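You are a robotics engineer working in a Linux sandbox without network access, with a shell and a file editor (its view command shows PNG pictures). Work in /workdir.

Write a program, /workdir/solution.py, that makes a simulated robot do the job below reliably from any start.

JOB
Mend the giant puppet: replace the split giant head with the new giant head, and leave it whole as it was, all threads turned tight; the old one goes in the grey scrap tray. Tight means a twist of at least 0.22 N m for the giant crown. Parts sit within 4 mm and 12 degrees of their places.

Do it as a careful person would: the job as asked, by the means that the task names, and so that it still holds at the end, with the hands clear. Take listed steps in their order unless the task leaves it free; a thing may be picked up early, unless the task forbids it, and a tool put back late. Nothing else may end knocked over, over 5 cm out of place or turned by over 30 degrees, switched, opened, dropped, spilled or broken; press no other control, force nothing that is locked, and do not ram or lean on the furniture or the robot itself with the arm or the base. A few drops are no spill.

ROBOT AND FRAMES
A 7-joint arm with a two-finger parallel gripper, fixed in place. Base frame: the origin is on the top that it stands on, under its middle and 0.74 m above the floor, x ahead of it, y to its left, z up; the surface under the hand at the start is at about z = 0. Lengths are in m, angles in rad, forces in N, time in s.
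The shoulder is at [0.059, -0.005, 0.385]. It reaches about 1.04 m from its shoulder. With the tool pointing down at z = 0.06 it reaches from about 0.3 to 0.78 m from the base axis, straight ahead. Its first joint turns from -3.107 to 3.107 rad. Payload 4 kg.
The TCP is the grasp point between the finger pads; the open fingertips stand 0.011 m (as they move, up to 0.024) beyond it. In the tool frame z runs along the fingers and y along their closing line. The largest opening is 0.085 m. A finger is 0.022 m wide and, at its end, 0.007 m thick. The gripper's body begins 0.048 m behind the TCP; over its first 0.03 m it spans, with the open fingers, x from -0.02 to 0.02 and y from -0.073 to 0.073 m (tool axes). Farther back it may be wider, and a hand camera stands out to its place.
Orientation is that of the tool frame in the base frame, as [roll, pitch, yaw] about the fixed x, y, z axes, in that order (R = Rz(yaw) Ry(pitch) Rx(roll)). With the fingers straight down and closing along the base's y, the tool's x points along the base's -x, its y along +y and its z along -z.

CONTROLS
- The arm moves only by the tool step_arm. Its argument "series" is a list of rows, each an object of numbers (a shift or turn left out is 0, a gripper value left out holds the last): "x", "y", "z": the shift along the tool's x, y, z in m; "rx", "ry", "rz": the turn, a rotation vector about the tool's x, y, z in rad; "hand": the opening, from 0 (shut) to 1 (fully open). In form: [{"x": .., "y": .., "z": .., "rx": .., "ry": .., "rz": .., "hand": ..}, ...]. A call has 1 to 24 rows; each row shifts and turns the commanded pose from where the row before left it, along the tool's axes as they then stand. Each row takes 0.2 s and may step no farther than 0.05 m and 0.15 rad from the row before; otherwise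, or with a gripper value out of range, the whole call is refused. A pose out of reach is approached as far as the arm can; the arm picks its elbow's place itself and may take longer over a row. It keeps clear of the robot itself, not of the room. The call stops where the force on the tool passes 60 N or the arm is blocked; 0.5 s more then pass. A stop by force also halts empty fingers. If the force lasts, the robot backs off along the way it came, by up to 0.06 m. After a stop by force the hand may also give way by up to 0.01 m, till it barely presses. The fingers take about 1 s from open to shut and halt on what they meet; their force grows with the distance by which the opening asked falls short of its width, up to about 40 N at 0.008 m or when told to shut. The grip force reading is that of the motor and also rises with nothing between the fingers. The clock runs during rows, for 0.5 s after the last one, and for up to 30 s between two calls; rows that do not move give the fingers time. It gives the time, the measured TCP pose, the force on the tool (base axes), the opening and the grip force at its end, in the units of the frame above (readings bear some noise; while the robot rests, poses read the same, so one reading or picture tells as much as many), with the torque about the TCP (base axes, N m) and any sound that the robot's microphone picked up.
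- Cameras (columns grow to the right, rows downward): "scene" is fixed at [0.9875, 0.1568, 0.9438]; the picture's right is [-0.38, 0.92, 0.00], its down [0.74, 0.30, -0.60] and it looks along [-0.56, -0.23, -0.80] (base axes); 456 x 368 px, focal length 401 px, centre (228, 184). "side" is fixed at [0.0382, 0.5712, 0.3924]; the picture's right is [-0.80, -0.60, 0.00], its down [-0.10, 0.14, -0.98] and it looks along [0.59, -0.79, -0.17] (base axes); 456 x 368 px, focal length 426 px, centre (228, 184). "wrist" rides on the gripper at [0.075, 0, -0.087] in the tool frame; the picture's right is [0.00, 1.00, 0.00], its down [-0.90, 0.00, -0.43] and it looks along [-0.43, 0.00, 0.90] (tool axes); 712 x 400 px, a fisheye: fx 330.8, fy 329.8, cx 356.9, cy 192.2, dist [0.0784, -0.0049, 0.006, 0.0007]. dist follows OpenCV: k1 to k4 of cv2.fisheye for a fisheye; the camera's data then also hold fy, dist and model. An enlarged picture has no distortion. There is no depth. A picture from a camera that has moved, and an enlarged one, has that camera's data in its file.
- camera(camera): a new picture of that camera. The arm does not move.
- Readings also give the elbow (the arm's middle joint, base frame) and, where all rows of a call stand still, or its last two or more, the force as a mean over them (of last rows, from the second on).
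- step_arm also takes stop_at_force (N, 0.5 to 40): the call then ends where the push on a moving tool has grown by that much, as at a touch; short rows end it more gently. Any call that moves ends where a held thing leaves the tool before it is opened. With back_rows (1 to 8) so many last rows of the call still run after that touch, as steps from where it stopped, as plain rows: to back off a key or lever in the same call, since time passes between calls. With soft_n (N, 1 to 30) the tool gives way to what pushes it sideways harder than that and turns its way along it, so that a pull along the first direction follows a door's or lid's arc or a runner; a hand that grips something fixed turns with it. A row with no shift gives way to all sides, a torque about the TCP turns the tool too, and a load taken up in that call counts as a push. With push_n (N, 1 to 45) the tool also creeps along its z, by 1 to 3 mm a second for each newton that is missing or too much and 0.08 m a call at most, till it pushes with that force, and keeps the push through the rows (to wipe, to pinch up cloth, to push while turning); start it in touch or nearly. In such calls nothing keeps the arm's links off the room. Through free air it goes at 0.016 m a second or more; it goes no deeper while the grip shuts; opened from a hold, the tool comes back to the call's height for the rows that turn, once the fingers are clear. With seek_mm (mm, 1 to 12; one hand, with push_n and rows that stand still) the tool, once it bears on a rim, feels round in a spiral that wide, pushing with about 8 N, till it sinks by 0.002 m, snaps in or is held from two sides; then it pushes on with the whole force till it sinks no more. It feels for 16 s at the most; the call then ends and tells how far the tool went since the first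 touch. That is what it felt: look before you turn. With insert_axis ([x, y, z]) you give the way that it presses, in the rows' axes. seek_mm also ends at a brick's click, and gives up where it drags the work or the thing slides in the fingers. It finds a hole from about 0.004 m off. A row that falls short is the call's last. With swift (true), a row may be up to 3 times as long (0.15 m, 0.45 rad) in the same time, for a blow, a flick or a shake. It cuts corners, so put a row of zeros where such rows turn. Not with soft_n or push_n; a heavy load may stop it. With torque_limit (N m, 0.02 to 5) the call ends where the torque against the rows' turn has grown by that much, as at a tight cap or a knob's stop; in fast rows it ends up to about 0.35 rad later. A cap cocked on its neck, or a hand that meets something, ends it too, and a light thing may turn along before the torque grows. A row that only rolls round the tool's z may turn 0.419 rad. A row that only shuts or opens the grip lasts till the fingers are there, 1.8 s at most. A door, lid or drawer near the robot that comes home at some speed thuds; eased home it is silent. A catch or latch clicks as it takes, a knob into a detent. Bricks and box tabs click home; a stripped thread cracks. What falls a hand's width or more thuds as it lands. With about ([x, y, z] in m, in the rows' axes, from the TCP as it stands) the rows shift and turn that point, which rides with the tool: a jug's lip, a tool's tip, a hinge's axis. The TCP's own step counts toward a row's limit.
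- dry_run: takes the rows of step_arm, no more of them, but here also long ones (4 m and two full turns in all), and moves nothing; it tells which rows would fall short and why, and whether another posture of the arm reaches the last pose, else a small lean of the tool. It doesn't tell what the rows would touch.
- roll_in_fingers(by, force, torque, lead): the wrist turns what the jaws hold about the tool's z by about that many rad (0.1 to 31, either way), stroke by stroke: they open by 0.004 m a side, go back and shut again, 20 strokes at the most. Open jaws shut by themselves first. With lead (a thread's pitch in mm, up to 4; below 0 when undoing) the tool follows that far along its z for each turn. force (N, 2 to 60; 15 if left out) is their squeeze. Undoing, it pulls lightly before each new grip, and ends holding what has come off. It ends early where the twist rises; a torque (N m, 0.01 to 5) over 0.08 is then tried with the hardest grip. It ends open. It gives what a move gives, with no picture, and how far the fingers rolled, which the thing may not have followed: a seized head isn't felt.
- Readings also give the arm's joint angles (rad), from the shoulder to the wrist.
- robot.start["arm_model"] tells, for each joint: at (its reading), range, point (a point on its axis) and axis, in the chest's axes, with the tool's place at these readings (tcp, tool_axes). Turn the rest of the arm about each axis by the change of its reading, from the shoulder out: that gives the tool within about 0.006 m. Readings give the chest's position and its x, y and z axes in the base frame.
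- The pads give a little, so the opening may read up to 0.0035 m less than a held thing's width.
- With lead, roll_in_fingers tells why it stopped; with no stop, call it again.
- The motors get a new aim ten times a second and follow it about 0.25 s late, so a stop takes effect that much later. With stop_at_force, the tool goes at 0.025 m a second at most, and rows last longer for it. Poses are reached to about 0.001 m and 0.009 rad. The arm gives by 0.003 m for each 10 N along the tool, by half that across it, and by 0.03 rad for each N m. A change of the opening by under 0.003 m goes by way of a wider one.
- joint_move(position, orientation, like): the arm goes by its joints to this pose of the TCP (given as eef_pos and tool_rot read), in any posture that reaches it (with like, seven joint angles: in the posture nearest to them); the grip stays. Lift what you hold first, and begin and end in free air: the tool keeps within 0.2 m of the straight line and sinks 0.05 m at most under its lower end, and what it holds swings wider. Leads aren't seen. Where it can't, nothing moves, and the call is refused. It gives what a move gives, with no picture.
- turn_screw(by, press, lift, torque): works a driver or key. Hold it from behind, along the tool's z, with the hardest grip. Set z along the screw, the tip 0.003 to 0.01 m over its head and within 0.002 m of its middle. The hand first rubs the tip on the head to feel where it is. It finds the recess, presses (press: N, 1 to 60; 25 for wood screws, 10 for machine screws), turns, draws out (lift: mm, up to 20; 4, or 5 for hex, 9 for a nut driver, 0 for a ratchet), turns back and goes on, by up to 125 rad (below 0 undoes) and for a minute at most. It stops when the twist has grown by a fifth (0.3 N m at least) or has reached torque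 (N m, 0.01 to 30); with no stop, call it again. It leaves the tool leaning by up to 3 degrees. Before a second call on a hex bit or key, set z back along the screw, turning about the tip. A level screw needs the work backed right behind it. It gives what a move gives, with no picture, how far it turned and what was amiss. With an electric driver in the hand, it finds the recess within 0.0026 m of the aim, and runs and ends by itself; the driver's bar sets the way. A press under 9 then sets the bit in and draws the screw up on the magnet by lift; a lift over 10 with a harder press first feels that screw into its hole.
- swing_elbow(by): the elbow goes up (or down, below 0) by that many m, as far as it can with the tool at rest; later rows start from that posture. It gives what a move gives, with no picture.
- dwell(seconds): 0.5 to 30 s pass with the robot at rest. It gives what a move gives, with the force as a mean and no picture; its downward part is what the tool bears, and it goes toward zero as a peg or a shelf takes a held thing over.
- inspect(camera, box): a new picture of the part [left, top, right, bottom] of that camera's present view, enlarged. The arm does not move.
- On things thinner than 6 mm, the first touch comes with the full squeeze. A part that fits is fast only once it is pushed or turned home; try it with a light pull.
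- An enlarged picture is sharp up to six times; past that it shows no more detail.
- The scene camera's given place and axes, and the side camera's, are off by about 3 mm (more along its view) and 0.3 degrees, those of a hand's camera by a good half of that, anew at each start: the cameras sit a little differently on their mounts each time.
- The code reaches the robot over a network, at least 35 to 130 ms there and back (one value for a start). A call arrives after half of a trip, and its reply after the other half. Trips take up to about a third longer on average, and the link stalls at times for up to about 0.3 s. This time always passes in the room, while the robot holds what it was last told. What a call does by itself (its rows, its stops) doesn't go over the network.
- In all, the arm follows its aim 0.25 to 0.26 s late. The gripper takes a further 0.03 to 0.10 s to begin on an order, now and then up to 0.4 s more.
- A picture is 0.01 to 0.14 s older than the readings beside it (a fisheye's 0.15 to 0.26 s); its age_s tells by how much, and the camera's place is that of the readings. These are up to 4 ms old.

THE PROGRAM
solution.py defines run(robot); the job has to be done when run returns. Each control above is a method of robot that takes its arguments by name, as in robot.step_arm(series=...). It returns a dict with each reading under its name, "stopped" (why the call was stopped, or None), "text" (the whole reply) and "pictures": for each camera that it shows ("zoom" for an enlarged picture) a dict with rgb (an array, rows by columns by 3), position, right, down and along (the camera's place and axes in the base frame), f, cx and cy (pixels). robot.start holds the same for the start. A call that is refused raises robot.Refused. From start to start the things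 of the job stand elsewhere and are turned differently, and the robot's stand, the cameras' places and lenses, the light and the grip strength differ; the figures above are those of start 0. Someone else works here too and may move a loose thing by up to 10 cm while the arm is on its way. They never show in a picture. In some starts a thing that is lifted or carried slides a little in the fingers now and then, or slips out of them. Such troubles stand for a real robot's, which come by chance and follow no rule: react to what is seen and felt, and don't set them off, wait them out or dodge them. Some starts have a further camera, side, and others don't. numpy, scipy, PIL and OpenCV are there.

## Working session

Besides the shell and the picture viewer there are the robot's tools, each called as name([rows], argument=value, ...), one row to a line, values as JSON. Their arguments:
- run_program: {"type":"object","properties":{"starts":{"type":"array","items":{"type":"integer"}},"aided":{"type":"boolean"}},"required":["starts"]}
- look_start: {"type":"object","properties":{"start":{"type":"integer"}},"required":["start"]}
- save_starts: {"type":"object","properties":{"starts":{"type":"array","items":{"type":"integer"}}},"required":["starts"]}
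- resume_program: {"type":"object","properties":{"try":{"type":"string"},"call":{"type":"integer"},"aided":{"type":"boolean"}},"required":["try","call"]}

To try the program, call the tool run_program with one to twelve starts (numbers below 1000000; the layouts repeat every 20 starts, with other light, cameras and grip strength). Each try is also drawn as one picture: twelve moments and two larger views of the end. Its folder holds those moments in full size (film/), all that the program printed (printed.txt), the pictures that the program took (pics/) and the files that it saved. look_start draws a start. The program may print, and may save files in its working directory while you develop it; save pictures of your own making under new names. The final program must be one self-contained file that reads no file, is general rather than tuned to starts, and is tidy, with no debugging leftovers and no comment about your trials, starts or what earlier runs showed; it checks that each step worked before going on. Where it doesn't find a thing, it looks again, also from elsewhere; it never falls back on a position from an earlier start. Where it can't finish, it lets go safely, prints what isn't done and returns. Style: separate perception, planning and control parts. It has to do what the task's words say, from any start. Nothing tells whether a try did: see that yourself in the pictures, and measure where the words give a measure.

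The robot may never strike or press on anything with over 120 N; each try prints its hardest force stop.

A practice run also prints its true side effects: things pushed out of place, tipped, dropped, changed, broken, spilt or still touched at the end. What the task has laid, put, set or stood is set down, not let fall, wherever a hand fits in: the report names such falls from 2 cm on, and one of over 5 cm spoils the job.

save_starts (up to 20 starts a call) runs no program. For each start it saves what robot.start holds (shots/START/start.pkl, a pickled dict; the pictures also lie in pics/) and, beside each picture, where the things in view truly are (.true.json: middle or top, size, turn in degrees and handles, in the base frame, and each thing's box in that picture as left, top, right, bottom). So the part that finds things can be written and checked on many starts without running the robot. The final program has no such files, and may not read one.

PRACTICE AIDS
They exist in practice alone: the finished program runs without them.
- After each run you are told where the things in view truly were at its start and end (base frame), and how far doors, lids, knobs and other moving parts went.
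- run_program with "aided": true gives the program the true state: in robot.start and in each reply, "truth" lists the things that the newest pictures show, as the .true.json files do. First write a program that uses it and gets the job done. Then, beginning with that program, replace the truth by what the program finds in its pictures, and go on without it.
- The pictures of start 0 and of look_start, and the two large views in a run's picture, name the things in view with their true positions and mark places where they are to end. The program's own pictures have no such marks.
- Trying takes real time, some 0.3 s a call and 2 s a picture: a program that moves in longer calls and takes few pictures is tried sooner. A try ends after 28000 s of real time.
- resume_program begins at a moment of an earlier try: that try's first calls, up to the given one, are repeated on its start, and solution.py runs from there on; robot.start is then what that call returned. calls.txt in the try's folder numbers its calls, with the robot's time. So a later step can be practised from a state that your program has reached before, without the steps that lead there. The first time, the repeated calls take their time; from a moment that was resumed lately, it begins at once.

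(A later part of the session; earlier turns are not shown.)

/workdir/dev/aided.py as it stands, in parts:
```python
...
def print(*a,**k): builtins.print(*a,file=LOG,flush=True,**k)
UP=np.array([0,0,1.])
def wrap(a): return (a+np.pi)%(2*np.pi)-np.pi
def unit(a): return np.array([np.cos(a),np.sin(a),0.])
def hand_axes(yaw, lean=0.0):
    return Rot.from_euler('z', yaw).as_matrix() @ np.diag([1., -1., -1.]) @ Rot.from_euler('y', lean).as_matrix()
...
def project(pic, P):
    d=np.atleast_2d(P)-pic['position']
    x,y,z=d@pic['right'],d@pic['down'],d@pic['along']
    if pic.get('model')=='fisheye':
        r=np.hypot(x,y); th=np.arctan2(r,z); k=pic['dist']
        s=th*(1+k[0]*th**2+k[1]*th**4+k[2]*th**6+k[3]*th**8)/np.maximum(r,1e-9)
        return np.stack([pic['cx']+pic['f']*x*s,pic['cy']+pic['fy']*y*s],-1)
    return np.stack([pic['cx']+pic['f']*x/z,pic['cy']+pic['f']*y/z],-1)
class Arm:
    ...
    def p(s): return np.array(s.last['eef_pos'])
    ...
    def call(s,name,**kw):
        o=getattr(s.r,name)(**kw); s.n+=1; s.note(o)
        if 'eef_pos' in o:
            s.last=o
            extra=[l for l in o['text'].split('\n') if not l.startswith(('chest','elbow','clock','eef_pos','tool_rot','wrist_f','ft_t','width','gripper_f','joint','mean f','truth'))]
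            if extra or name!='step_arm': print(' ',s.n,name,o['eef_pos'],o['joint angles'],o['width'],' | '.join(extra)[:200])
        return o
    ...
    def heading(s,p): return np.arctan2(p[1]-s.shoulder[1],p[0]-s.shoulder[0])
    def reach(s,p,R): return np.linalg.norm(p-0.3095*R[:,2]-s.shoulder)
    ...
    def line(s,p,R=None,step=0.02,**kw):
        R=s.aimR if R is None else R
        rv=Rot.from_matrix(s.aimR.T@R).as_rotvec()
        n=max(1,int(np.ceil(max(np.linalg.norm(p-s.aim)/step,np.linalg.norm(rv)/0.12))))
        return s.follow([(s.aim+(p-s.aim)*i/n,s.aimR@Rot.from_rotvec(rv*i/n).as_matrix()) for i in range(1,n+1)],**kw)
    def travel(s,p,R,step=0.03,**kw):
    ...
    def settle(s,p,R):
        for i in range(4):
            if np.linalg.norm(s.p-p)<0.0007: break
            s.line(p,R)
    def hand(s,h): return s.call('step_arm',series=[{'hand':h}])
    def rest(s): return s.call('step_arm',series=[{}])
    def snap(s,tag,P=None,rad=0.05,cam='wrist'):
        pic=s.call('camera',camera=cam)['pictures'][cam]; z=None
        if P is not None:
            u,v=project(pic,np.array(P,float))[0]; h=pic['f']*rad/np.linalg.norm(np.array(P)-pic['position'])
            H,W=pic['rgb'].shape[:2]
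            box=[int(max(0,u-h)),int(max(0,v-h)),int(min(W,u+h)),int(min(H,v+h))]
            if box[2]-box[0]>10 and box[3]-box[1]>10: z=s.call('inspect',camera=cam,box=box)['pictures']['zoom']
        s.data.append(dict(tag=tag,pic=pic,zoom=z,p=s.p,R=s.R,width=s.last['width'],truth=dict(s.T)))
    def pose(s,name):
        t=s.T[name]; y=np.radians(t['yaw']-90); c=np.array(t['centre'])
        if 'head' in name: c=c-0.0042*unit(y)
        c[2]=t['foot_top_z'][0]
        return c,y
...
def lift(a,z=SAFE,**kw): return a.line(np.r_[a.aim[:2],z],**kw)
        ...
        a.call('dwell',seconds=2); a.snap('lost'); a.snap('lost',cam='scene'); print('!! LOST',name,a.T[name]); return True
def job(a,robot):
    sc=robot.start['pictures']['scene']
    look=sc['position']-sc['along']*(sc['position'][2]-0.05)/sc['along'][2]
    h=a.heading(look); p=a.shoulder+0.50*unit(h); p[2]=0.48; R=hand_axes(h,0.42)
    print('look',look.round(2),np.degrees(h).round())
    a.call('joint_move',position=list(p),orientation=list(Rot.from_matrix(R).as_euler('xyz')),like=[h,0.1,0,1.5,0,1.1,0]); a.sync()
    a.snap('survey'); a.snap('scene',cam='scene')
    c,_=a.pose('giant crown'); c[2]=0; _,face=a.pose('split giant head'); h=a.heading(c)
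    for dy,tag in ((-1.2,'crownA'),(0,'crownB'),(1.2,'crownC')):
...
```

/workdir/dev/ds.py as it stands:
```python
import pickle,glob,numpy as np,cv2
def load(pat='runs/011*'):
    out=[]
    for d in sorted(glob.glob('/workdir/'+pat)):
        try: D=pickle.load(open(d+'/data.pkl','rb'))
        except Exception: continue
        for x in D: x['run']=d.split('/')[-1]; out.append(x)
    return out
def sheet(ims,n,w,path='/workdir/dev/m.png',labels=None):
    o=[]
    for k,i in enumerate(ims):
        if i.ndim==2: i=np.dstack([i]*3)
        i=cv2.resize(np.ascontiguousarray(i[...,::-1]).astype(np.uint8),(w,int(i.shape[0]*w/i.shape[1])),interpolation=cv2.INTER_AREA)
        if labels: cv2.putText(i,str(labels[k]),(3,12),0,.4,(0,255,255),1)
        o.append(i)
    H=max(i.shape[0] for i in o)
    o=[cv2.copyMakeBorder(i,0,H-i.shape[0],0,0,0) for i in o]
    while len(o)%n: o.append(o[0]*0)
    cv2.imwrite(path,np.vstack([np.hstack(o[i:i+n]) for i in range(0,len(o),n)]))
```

View /workdir/dev/m.png

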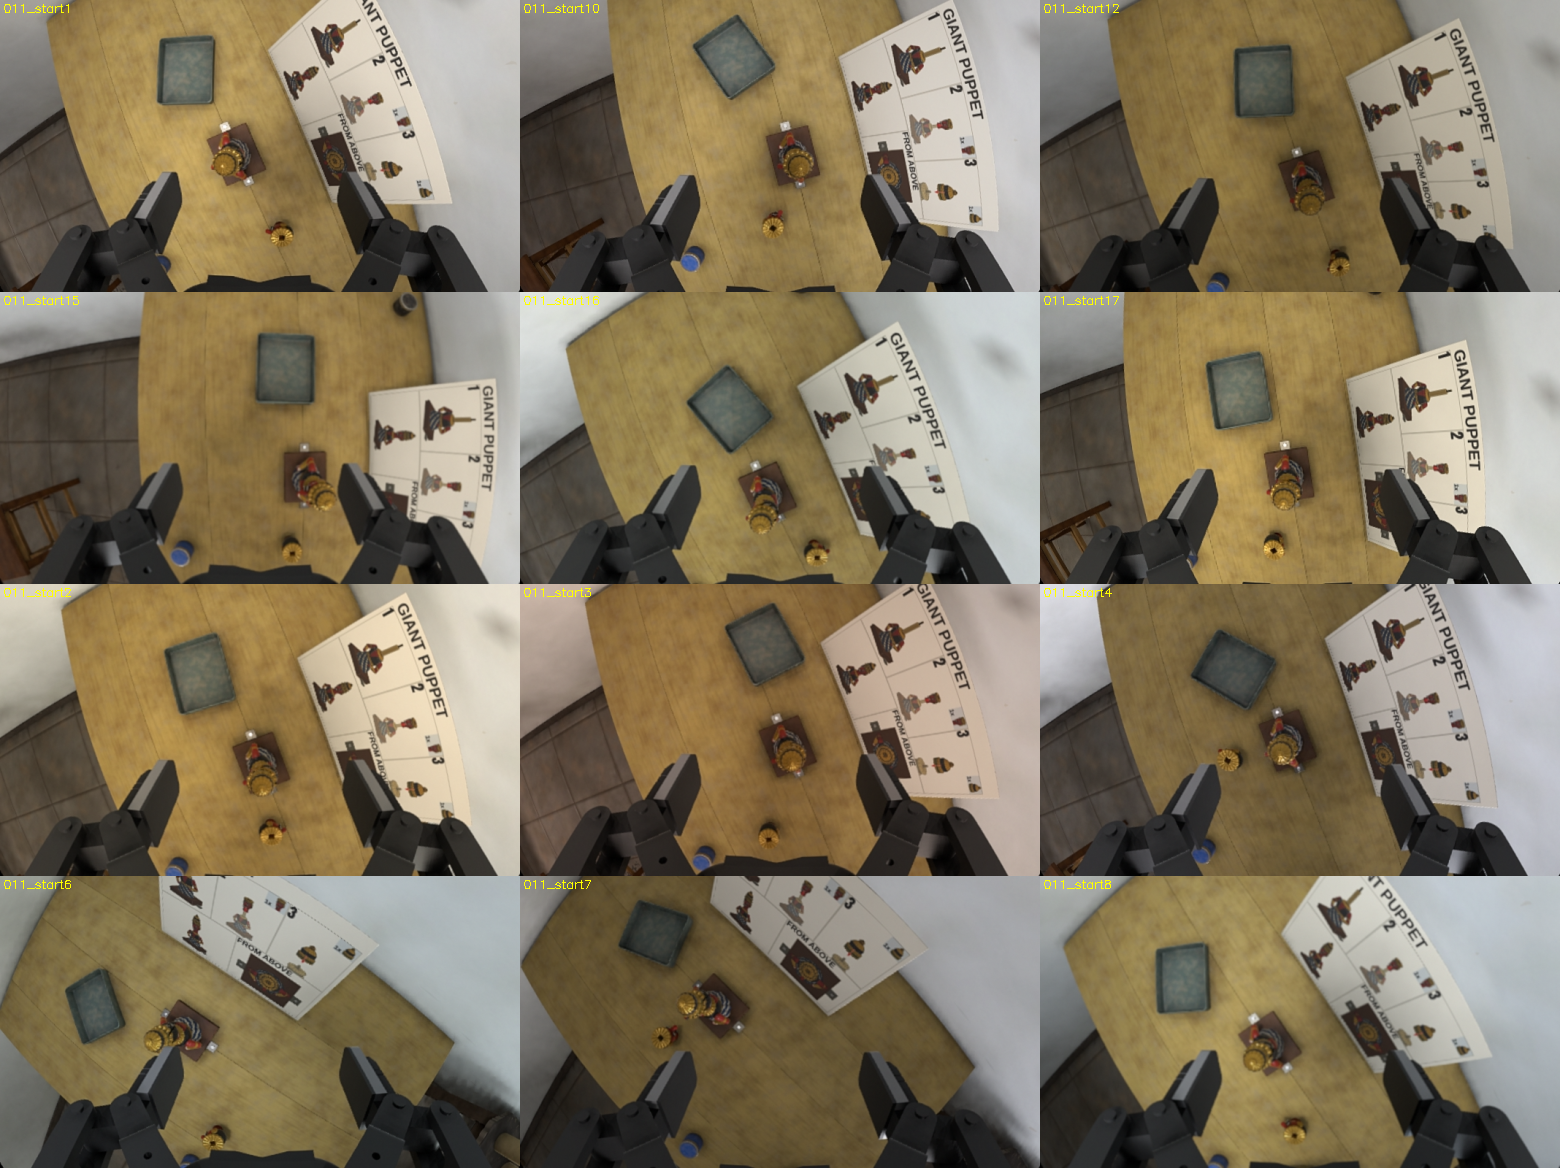

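```bash
cd /workdir; python3 - <<'E'
s=open('dev/aided.py').read()
i=s.index('def job(a,robot):')
head=s[:i]
body=s[i:s.index('    # park')]
extra='''
    geo=abs(robot.start['eef_pos'][0]-0.3621)<0.001
    rng=np.random.default_rng(int(abs(robot.start['eef_pos'][0])*1e4))
    def show(name,dz):
        if not geo: return
        q=np.array([0.33,0.2,0.39+dz]); h=a.heading(q)
        for an in np.radians([-135,-90,-45,0,45,90,135]):
            a.travel(q,hand_axes(h+an)); a.rest(); a.snap('show '+name,q-dz*UP,0.05,cam='side')
    def drop(name,q):
        R=hand_axes(a.heading(q)+rng.uniform(-1,1),rng.uniform(-.3,.3))
        a.travel(q+0.29*UP,R); a.hand(1); a.call('dwell',seconds=3); a.held=None
        h=a.heading(q); p=a.shoulder+0.45*unit(h); p[2]=0.48
        a.travel(p,hand_axes(h,0.42)); a.snap('drop_survey '+name); a.snap('drop_scene '+name,cam='scene')
        k=np.array(a.T[name]['centre']); print('DROP',name,q.round(3),a.T[name]); h=a.heading(k)
        if k[2]<0 or not 0.26<np.hypot(*(k-a.shoulder)[:2])<0.66: return
        for an,l,d in ((0,0.3,0.27),(-1.3,0,0.25),(1.3,0,0.25)):
            R=hand_axes(h+an,l); a.travel(k+d*UP-0.03*R[:,0],R); a.rest(); a.snap('drop_far '+name,k,0.08)
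        if np.hypot(*(k-c)[:2])>0.15 and (k-c)@unit(face)>-0.05:
            for an in (1.3,0,-1.3):
                R=hand_axes(h+an); a.travel(k+(0.25 if an>1 else 0.1)*UP,R); a.line(k+0.1*UP); a.rest(); a.snap('drop_near '+name,k,0.055)
        lift(a,0.29)
    n,nose=a.pose('new giant head')
    spots=[c+r*unit(face+an) for r in (0.17,0.22,0.27) for an in np.radians(np.arange(-60,61,15))]
    spots=[q for q in spots if 0.33<np.hypot(*(q-a.shoulder)[:2])<0.6 and np.hypot(*(q-n)[:2])>0.12]
    show('giant crown',0.0)
    drop('giant crown',spots[rng.integers(len(spots))])
    n,nose=a.pose('new giant head'); h=a.heading(n)
    flip=abs(wrap(nose-h))>np.pi/2; yaw=nose+np.pi*flip
    lean=next(l for l in (0,.1,-.1,.2,-.2,.3,-.3,.4,-.4) if min(a.reach(n+z*UP,hand_axes(yaw,l)) for z in (.06,.09))>0.255)
    zg=0.082 if geo else 0.06
    R=hand_axes(yaw,lean); a.travel(n+0.29*UP,R); a.line(n+0.11*UP); a.line(n+zg*UP,step=0.01); a.settle(n+zg*UP,R); a.hand(0); a.held='new giant head'; lift(a,0.29)
    show('new giant head',0.046)
    drop('new giant head',spots[rng.integers(len(spots))])
    R=hand_axes(face); a.travel(c+0.29*UP,R); a.line(c+0.172*UP,step=0.01); a.settle(c+0.172*UP,R); a.hand(0); a.held='split giant head'
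    lift(a,0.29,step=0.005,stop_at_force=15,soft_n=3)
    t=np.array(a.T['grey scrap tray top']['top']); t[2]=0; q=c+(t-c)*rng.uniform(0.5,0.8)
    if np.hypot(*(q-a.shoulder)[:2])>0.64: q=spots[-1]
    drop('split giant head',q)
    for an in (-1,1):
        a.travel(c+0.25*UP,hand_axes(a.heading(c)+an)); a.rest(); a.snap('post',c+0.16*UP,0.06)
'''
open('dev/drops.py','w').write(head+body+extra)
E
cp dev/drops.py solution.py
```

```text
(no output)
```

run_program(starts=[0,9,11,13,14,18,19,24], aided=true)

```text
start 0: the program ran to its end; ended at 263 s after 193 calls; force stops 0; side effects: giant head split was dropped, not set down; picture: runs/012_start0/film.png
truly, at the start (base frame, m): new giant head middle [0.43, 0.019, 0.036], turned -143.0 degrees; giant crown middle [0.493, -0.147, 0.208], turned 171.0 degrees; split giant head middle [0.494, -0.143, 0.148], turned 171.0 degrees; grey scrap tray top [0.744, -0.198, 0.004], turned 171.0 degrees
truly, at the end (base frame, m): new giant head middle [0.721, -0.038, 0.019], turned -15.0 degrees; giant crown middle [0.223, 0.084, 0.017], turned -60.0 degrees; split giant head middle [0.318, 0.068, 0.019], turned 55.0 degrees; grey scrap tray top [0.744, -0.198, 0.004], turned 171.0 degrees; giant leaflet middle [0.45, -0.412, 0.133], turned 171.0 degrees; grey scrap tray middle [0.744, -0.198, 0.018], turned 171.0 degrees; blue paint tin middle [0.347, 0.202, 0.025], turned 175.0 degrees

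start 9: the program ran to its end; ended at 231 s after 153 calls; force stops 0; side effects: giant head split was dropped, not set down; picture: runs/012_start9/film.png
truly, at the start (base frame, m): new giant head middle [0.323, -0.123, 0.036], turned 100.0 degrees; giant crown middle [0.422, -0.217, 0.208], turned 171.0 degrees; split giant head middle [0.423, -0.214, 0.148], turned 171.0 degrees; grey scrap tray top [0.648, -0.131, 0.004], turned -173.0 degrees; giant leaflet middle [0.379, -0.482, 0.133], turned 171.0 degrees
truly, at the end (base frame, m): new giant head middle [0.606, 0.007, 0.019], turned 157.0 degrees; giant crown middle [0.714, 0.084, 0.024], turned -134.0 degrees; split giant head middle [1.035, -0.132, 0.019], turned 63.0 degrees; grey scrap tray top [0.646, -0.136, 0.004], turned -171.0 degrees; giant leaflet middle [0.379, -0.482, 0.133], turned 171.0 degrees; grey scrap tray middle [0.646, -0.136, 0.018], turned -171.0 degrees; blue paint tin middle [0.276, 0.131, 0.025], turned 175.0 degrees

start 11: the program ran to its end; ended at 264 s after 178 calls; force stops 0; side effects: giant head split was dropped, not set down; picture: runs/012_start11/film.png
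truly, at the start (base frame, m): new giant head middle [0.205, -0.205, 0.036], turned 32.0 degrees; giant crown middle [0.387, -0.253, 0.208], turned 171.0 degrees; split giant head middle [0.388, -0.249, 0.148], turned 171.0 degrees; grey scrap tray top [0.677, -0.225, 0.004], turned -160.0 degrees
truly, at the end (base frame, m): new giant head middle [0.502, 0.008, 0.028], turned -152.0 degrees; giant crown middle [0.507, -0.138, 0.024], turned -47.0 degrees; split giant head middle [0.558, -0.432, 0.036], turned 143.0 degrees; grey scrap tray top [0.677, -0.226, 0.004], turned -160.0 degrees; giant leaflet middle [0.343, -0.518, 0.133], turned 171.0 degrees; grey scrap tray middle [0.677, -0.226, 0.018], turned -160.0 degrees; blue paint tin middle [0.241, 0.096, 0.025], turned 175.0 degrees

start 13: the program ran to its end; ended at 264 s after 186 calls; force stops 0; side effects: giant head split was dropped, not set down; picture: runs/012_start13/film.png
truly, at the start (base frame, m): new giant head middle [0.25, -0.185, 0.036], turned 71.0 degrees; giant crown middle [0.422, -0.217, 0.208], turned 171.0 degrees; split giant head middle [0.423, -0.214, 0.148], turned 171.0 degrees; grey scrap tray top [0.655, -0.126, 0.004], turned 136.0 degrees
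truly, at the end (base frame, m): new giant head middle [0.279, -0.151, 0.024], turned 82.0 degrees; giant crown middle [0.349, -0.107, 0.017], turned -48.0 degrees; split giant head middle [0.406, -0.02, 0.019], turned 101.0 degrees; grey scrap tray top [0.655, -0.126, 0.004], turned 136.0 degrees; giant leaflet middle [0.379, -0.482, 0.133], turned 171.0 degrees; grey scrap tray middle [0.655, -0.126, 0.018], turned 136.0 degrees; blue paint tin middle [0.276, 0.131, 0.025], turned 175.0 degrees

start 14: the program ran to its end; ended at 241 s after 168 calls; force stops 0; side effects: giant head split was dropped, not set down; picture: runs/012_start14/film.png
truly, at the start (base frame, m): new giant head middle [0.4, -0.161, 0.036], turned -105.0 degrees; giant crown middle [0.387, -0.323, 0.208], turned 171.0 degrees; split giant head middle [0.388, -0.32, 0.148], turned 171.0 degrees; grey scrap tray top [0.602, -0.223, 0.004], turned 149.0 degrees
truly, at the end (base frame, m): new giant head middle [0.751, 0.042, 0.026], turned 130.0 degrees; giant crown middle [0.606, -0.18, 0.023], turned 152.0 degrees; split giant head middle [0.497, -0.387, 0.027], turned -4.0 degrees; grey scrap tray top [0.601, -0.22, 0.004], turned 148.0 degrees; giant leaflet middle [0.344, -0.589, 0.133], turned 171.0 degrees; grey scrap tray middle [0.601, -0.22, 0.018], turned 148.0 degrees; blue paint tin middle [0.241, 0.025, 0.025], turned 175.0 degrees

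start 18: the program ran to its end; ended at 195 s after 117 calls; force stops 0; side effects: giant head on the floor; giant head split was dropped, not set down; picture: runs/012_start18/film.png
truly, at the start (base frame, m): new giant head middle [0.24, -0.169, 0.036], turned 139.0 degrees; giant crown middle [0.422, -0.217, 0.208], turned 171.0 degrees; split giant head middle [0.423, -0.214, 0.148], turned 171.0 degrees; grey scrap tray top [0.646, -0.266, 0.004], turned -153.0 degrees
truly, at the end (base frame, m): new giant head middle [1.1, 0.34, -0.714], turned -52.0 degrees; giant crown middle [0.724, -0.015, 0.024], turned -148.0 degrees; split giant head middle [0.829, -0.412, 0.027], turned 28.0 degrees; grey scrap tray top [0.646, -0.266, 0.004], turned -154.0 degrees; giant leaflet middle [0.379, -0.483, 0.133], turned 171.0 degrees; grey scrap tray middle [0.646, -0.266, 0.018], turned -154.0 degrees; blue paint tin middle [0.276, 0.131, 0.025], turned 175.0 degrees

start 19: the program ran to its end; ended at 209 s after 129 calls; force stops 0; side effects: giant head split was dropped, not set down; picture: runs/012_start19/film.png
truly, at the start (base frame, m): new giant head middle [0.265, -0.175, 0.036], turned -180.0 degrees; giant crown middle [0.387, -0.253, 0.208], turned 171.0 degrees; split giant head middle [0.388, -0.249, 0.148], turned 171.0 degrees; grey scrap tray top [0.639, -0.35, 0.004], turned 162.0 degrees; giant leaflet middle [0.344, -0.518, 0.133], turned 171.0 degrees
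truly, at the end (base frame, m): new giant head middle [0.265, -0.079, 0.028], turned -170.0 degrees; giant crown middle [0.368, -0.127, 0.024], turned -142.0 degrees; split giant head middle [0.693, -0.564, 0.019], turned -42.0 degrees; grey scrap tray top [0.639, -0.35, 0.004], turned 162.0 degrees; giant leaflet middle [0.344, -0.518, 0.133], turned 171.0 degrees; grey scrap tray middle [0.639, -0.35, 0.018], turned 162.0 degrees; blue paint tin middle [0.241, 0.096, 0.025], turned 175.0 degrees

start 24: the program ran to its end; ended at 274 s after 187 calls; force stops 0; side effects: giant head split was dropped, not set down; picture: runs/012_start24/film.png
truly, at the start (base frame, m): new giant head middle [0.528, -0.082, 0.036], turned 121.0 degrees; giant crown middle [0.493, -0.217, 0.208], turned 171.0 degrees; split giant head middle [0.494, -0.214, 0.148], turned 171.0 degrees; grey scrap tray top [0.71, -0.19, 0.004], turned -150.0 degrees
truly, at the end (base frame, m): new giant head middle [0.322, -0.191, 0.019], turned 73.0 degrees; giant crown middle [0.395, 0.009, 0.024], turned -108.0 degrees; split giant head middle [0.577, -0.135, 0.027], turned 48.0 degrees; grey scrap tray top [0.712, -0.191, 0.004], turned -149.0 degrees; giant leaflet middle [0.442, -0.475, 0.133], turned 169.0 degrees; grey scrap tray middle [0.712, -0.191, 0.018], turned -149.0 degrees; blue paint tin middle [0.347, 0.131, 0.025], turned 175.0 degrees
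```

```bash
cd /workdir; for d in runs/012*; do echo $d; grep -h 'DROP\|LOST' $d/log.txt | sed "s/'name.*'centre'//; s/'size[^]]*]//"| cut -c1-220; done; cd dev; python3 - <<'E'
from ds import *
D=load('runs/012_start0')
S=[x for x in D if x['tag'].startswith('show')]
S=[S[i] for i in (0,2,4,7,8,9,10,11,12,13)]
sheet([x['zoom']['rgb'][:,44:412] for x in S],5,368)
E
```

```text
runs/012_start0
DROP giant crown [0.603 0.1   0.   ] {: [0.223, 0.084, 0.017], , 'yaw': -60.0, 'tilt': 123, 'foot_top_z': [-0.022, 0.055]}
DROP new giant head [0.631 0.024 0.   ] {: [0.721, -0.038, 0.019], , 'yaw': -15.0, 'tilt': 84, 'foot_top_z': [-0.023, 0.062]}
DROP split giant head [0.535 0.12  0.   ] {: [0.318, 0.068, 0.019], , 'yaw': 55.0, 'tilt': 79, 'foot_top_z': [-0.026, 0.064]}
runs/012_start11
DROP giant crown [ 0.525 -0.153  0.   ] {: [0.507, -0.138, 0.024], , 'yaw': -47.0, 'tilt': 0, 'foot_top_z': [0.0, 0.048]}
DROP new giant head [ 0.592 -0.174  0.   ] {: [0.502, 0.008, 0.028], , 'yaw': -152.0, 'tilt': 91, 'foot_top_z': [-0.013, 0.069]}
DROP split giant head [ 0.555 -0.237  0.   ] {: [0.558, -0.432, 0.036], , 'yaw': 143.0, 'tilt': 180, 'foot_top_z': [0.0, 0.072]}
runs/012_start13
DROP giant crown [ 0.529 -0.085  0.   ] {: [0.384, -0.082, 0.017], , 'yaw': -8.0, 'tilt': 123, 'foot_top_z': [-0.015, 0.049]}
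DROP new giant head [ 0.6   -0.088  0.   ] {: [0.279, -0.151, 0.024], , 'yaw': 82.0, 'tilt': 79, 'foot_top_z': [-0.009, 0.058]}
DROP split giant head [ 0.539 -0.171  0.   ] {: [0.406, -0.02, 0.019], , 'yaw': 101.0, 'tilt': 84, 'foot_top_z': [-0.023, 0.062]}
runs/012_start14
DROP giant crown [ 0.546 -0.262  0.   ] {: [0.592, -0.189, 0.021], , 'yaw': 148.0, 'tilt': 123, 'foot_top_z': [-0.011, 0.052]}
DROP new giant head [ 0.605 -0.164  0.   ] {: [0.751, 0.042, 0.026], , 'yaw': 130.0, 'tilt': 80, 'foot_top_z': [-0.02, 0.071]}
DROP split giant head [ 0.529 -0.256  0.   ] {: [0.497, -0.387, 0.027], , 'yaw': -4.0, 'tilt': 89, 'foot_top_z': [-0.013, 0.068]}
runs/012_start18
DROP giant crown [ 0.592 -0.007  0.   ] {: [0.724, -0.015, 0.024], , 'yaw': -148.0, 'tilt': 0, 'foot_top_z': [0.0, 0.048]}
DROP new giant head [ 0.529 -0.085  0.   ] {: [1.1, 0.34, -0.714], , 'yaw': -52.0, 'tilt': 80, 'foot_top_z': [-0.76, -0.669]}
DROP split giant head [ 0.565 -0.248  0.   ] {: [0.829, -0.412, 0.027], , 'yaw': 28.0, 'tilt': 89, 'foot_top_z': [-0.013, 0.068]}
runs/012_start19
DROP giant crown [ 0.421 -0.036  0.   ] {: [0.368, -0.127, 0.024], , 'yaw': -142.0, 'tilt': 0, 'foot_top_z': [0.0, 0.048]}
DROP new giant head [ 0.605 -0.094  0.   ] {: [0.265, -0.079, 0.028], , 'yaw': -170.0, 'tilt': 91, 'foot_top_z': [-0.013, 0.069]}
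DROP split giant head [ 0.564 -0.321  0.   ] {: [0.693, -0.564, 0.019], , 'yaw': -42.0, 'tilt': 84, 'foot_top_z': [-0.023, 0.062]}
runs/012_start24
DROP giant crown [0.396 0.035 0.   ] {: [0.396, 0.007, 0.024], , 'yaw': -105.0, 'tilt': 0, 'foot_top_z': [0.0, 0.048]}
DROP new giant head [0.396 0.035 0.   ] {: [0.322, -0.191, 0.019], , 'yaw': 73.0, 'tilt': 84, 'foot_top_z': [-0.024, 0.062]}
DROP split giant head [ 0.621 -0.201  0.   ] {: [0.577, -0.135, 0.027], , 'yaw': 48.0, 'tilt': 89, 'foot_top_z': [-0.013, 0.068]}
runs/012_start9
DROP giant crown [0.399 0.002 0.   ] {: [0.714, 0.084, 0.024], , 'yaw': -134.0, 'tilt': 0, 'foot_top_z': [0.0, 0.048]}
DROP new giant head [ 0.56  -0.046  0.   ] {: [0.606, 0.007, 0.019], , 'yaw': 157.0, 'tilt': 84, 'foot_top_z': [-0.024, 0.062]}
DROP split giant head [ 0.601 -0.153  0.   ] {: [1.035, -0.132, 0.019], , 'yaw': 63.0, 'tilt': 84, 'foot_top_z': [-0.024, 0.062]}
```

View /workdir/dev/m.png

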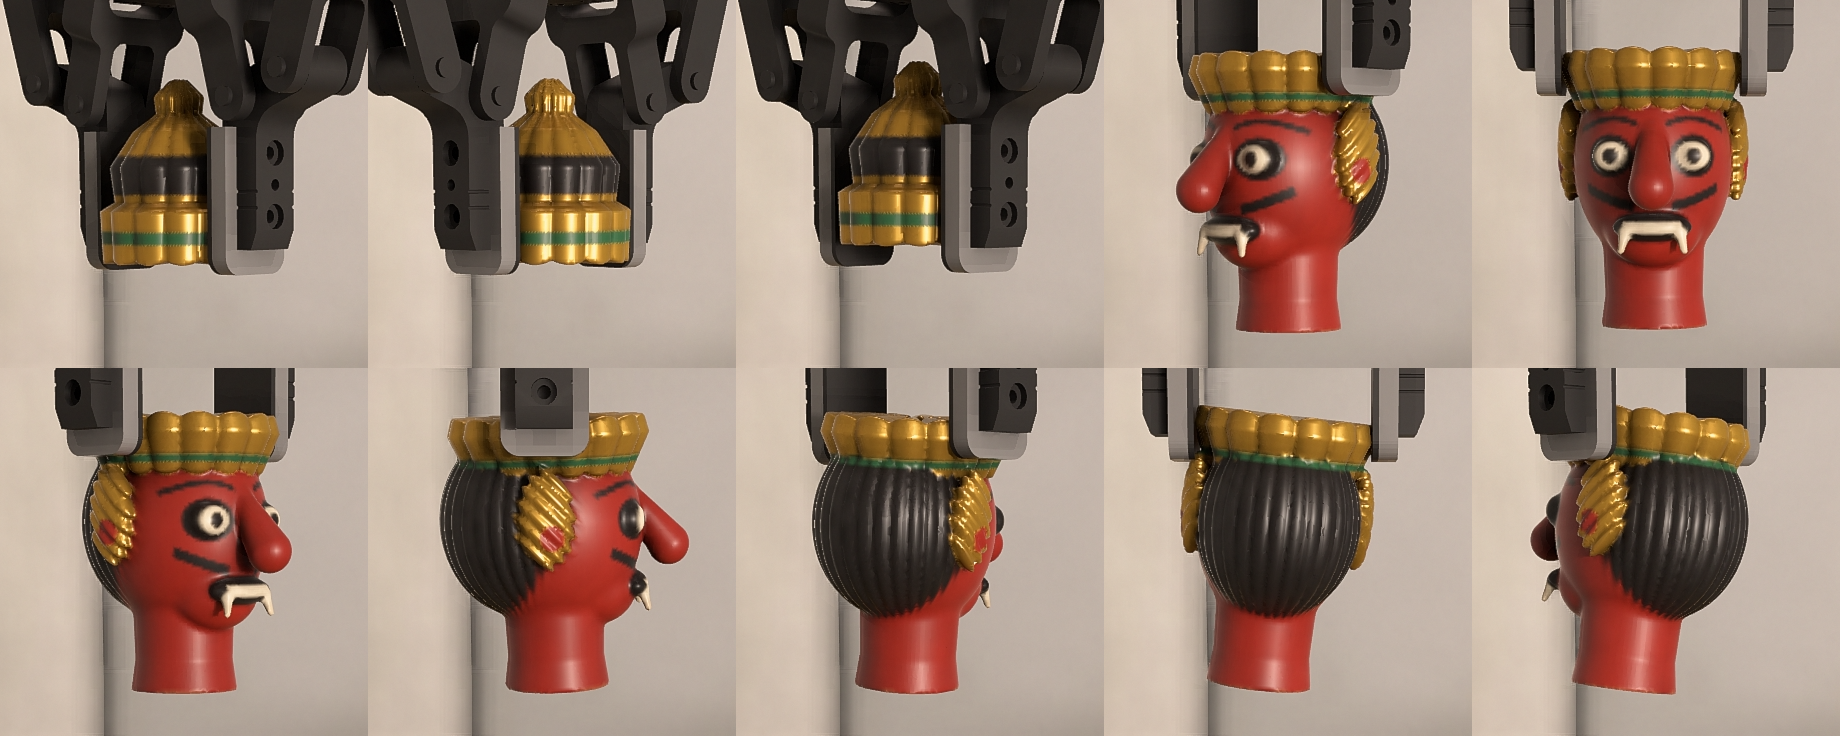

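```bash
cd /workdir/dev; cat > geo.py <<'E'
from ds import *
from aided import project,unit,UP
def rect(pic,o,ex,ey,half,res):
    g=np.arange(-half,half+1e-9,res); X,Y=np.meshgrid(g,-g)
    P=o+X[...,None]*ex+Y[...,None]*ey
    uv=project(pic,P.reshape(-1,3)).reshape(*X.shape,2).astype(np.float32)-0.5
    return cv2.remap(pic['rgb'],uv[...,0],uv[...,1],cv2.INTER_CUBIC)
def grid(im,half,res,step):
    im=im.copy()
    for t in np.arange(-half,half+1e-9,step):
        k=int(round((t+half)/res)); 
        if k<im.shape[0]:
            c=(0,255,255) if abs(t)>1e-6 else (255,0,255)
            im[k,::4]=c; im[::4,k]=c
    return im
E
python3 - <<'E'
from geo import *
D=load('runs/011_start16')+load('runs/012_start0')
g=lambda t,k=0:[x for x in D if x['tag']==t][k]
x=g('puppet'); c=np.array(x['truth']['giant crown']['centre']); c[2]=0
ex,ey=unit(np.radians(-9)),unit(np.radians(81))
ims=[grid(rect(x['zoom'],c+0.016*UP,ex,ey,0.1,0.0004),0.1,0.0004,0.02)]
x=g('new_home'); ims.append(grid(rect(x['zoom'],c+0.184*UP,ex,ey,0.03,0.00012),0.03,0.00012,0.01))
x=g('crown_near'); k=np.array(x['truth']['giant crown']['centre']); k[2]=0.0275; ims.append(grid(rect(x['zoom'],k,ex,ey,0.03,0.00012),0.03,0.00012,0.01))
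import json
p=json.load(open('../runs/005_start0/pics/043_zoom.json'))
x=[x for x in D if x['tag']=='scene'][0]
d=pickle.load(open('../shots/0/start.pkl','rb'))['pictures']['side']
c=np.array([0.493,-0.147,0.1]); a=c-d['position']; a[2]=0; a/=np.linalg.norm(a)
ims.append(grid(rect(d,c,np.cross(a,UP),UP,0.12,0.00048),0.12,0.00048,0.02))
sheet(ims,4,501)
E
```

```text
(no output)
```

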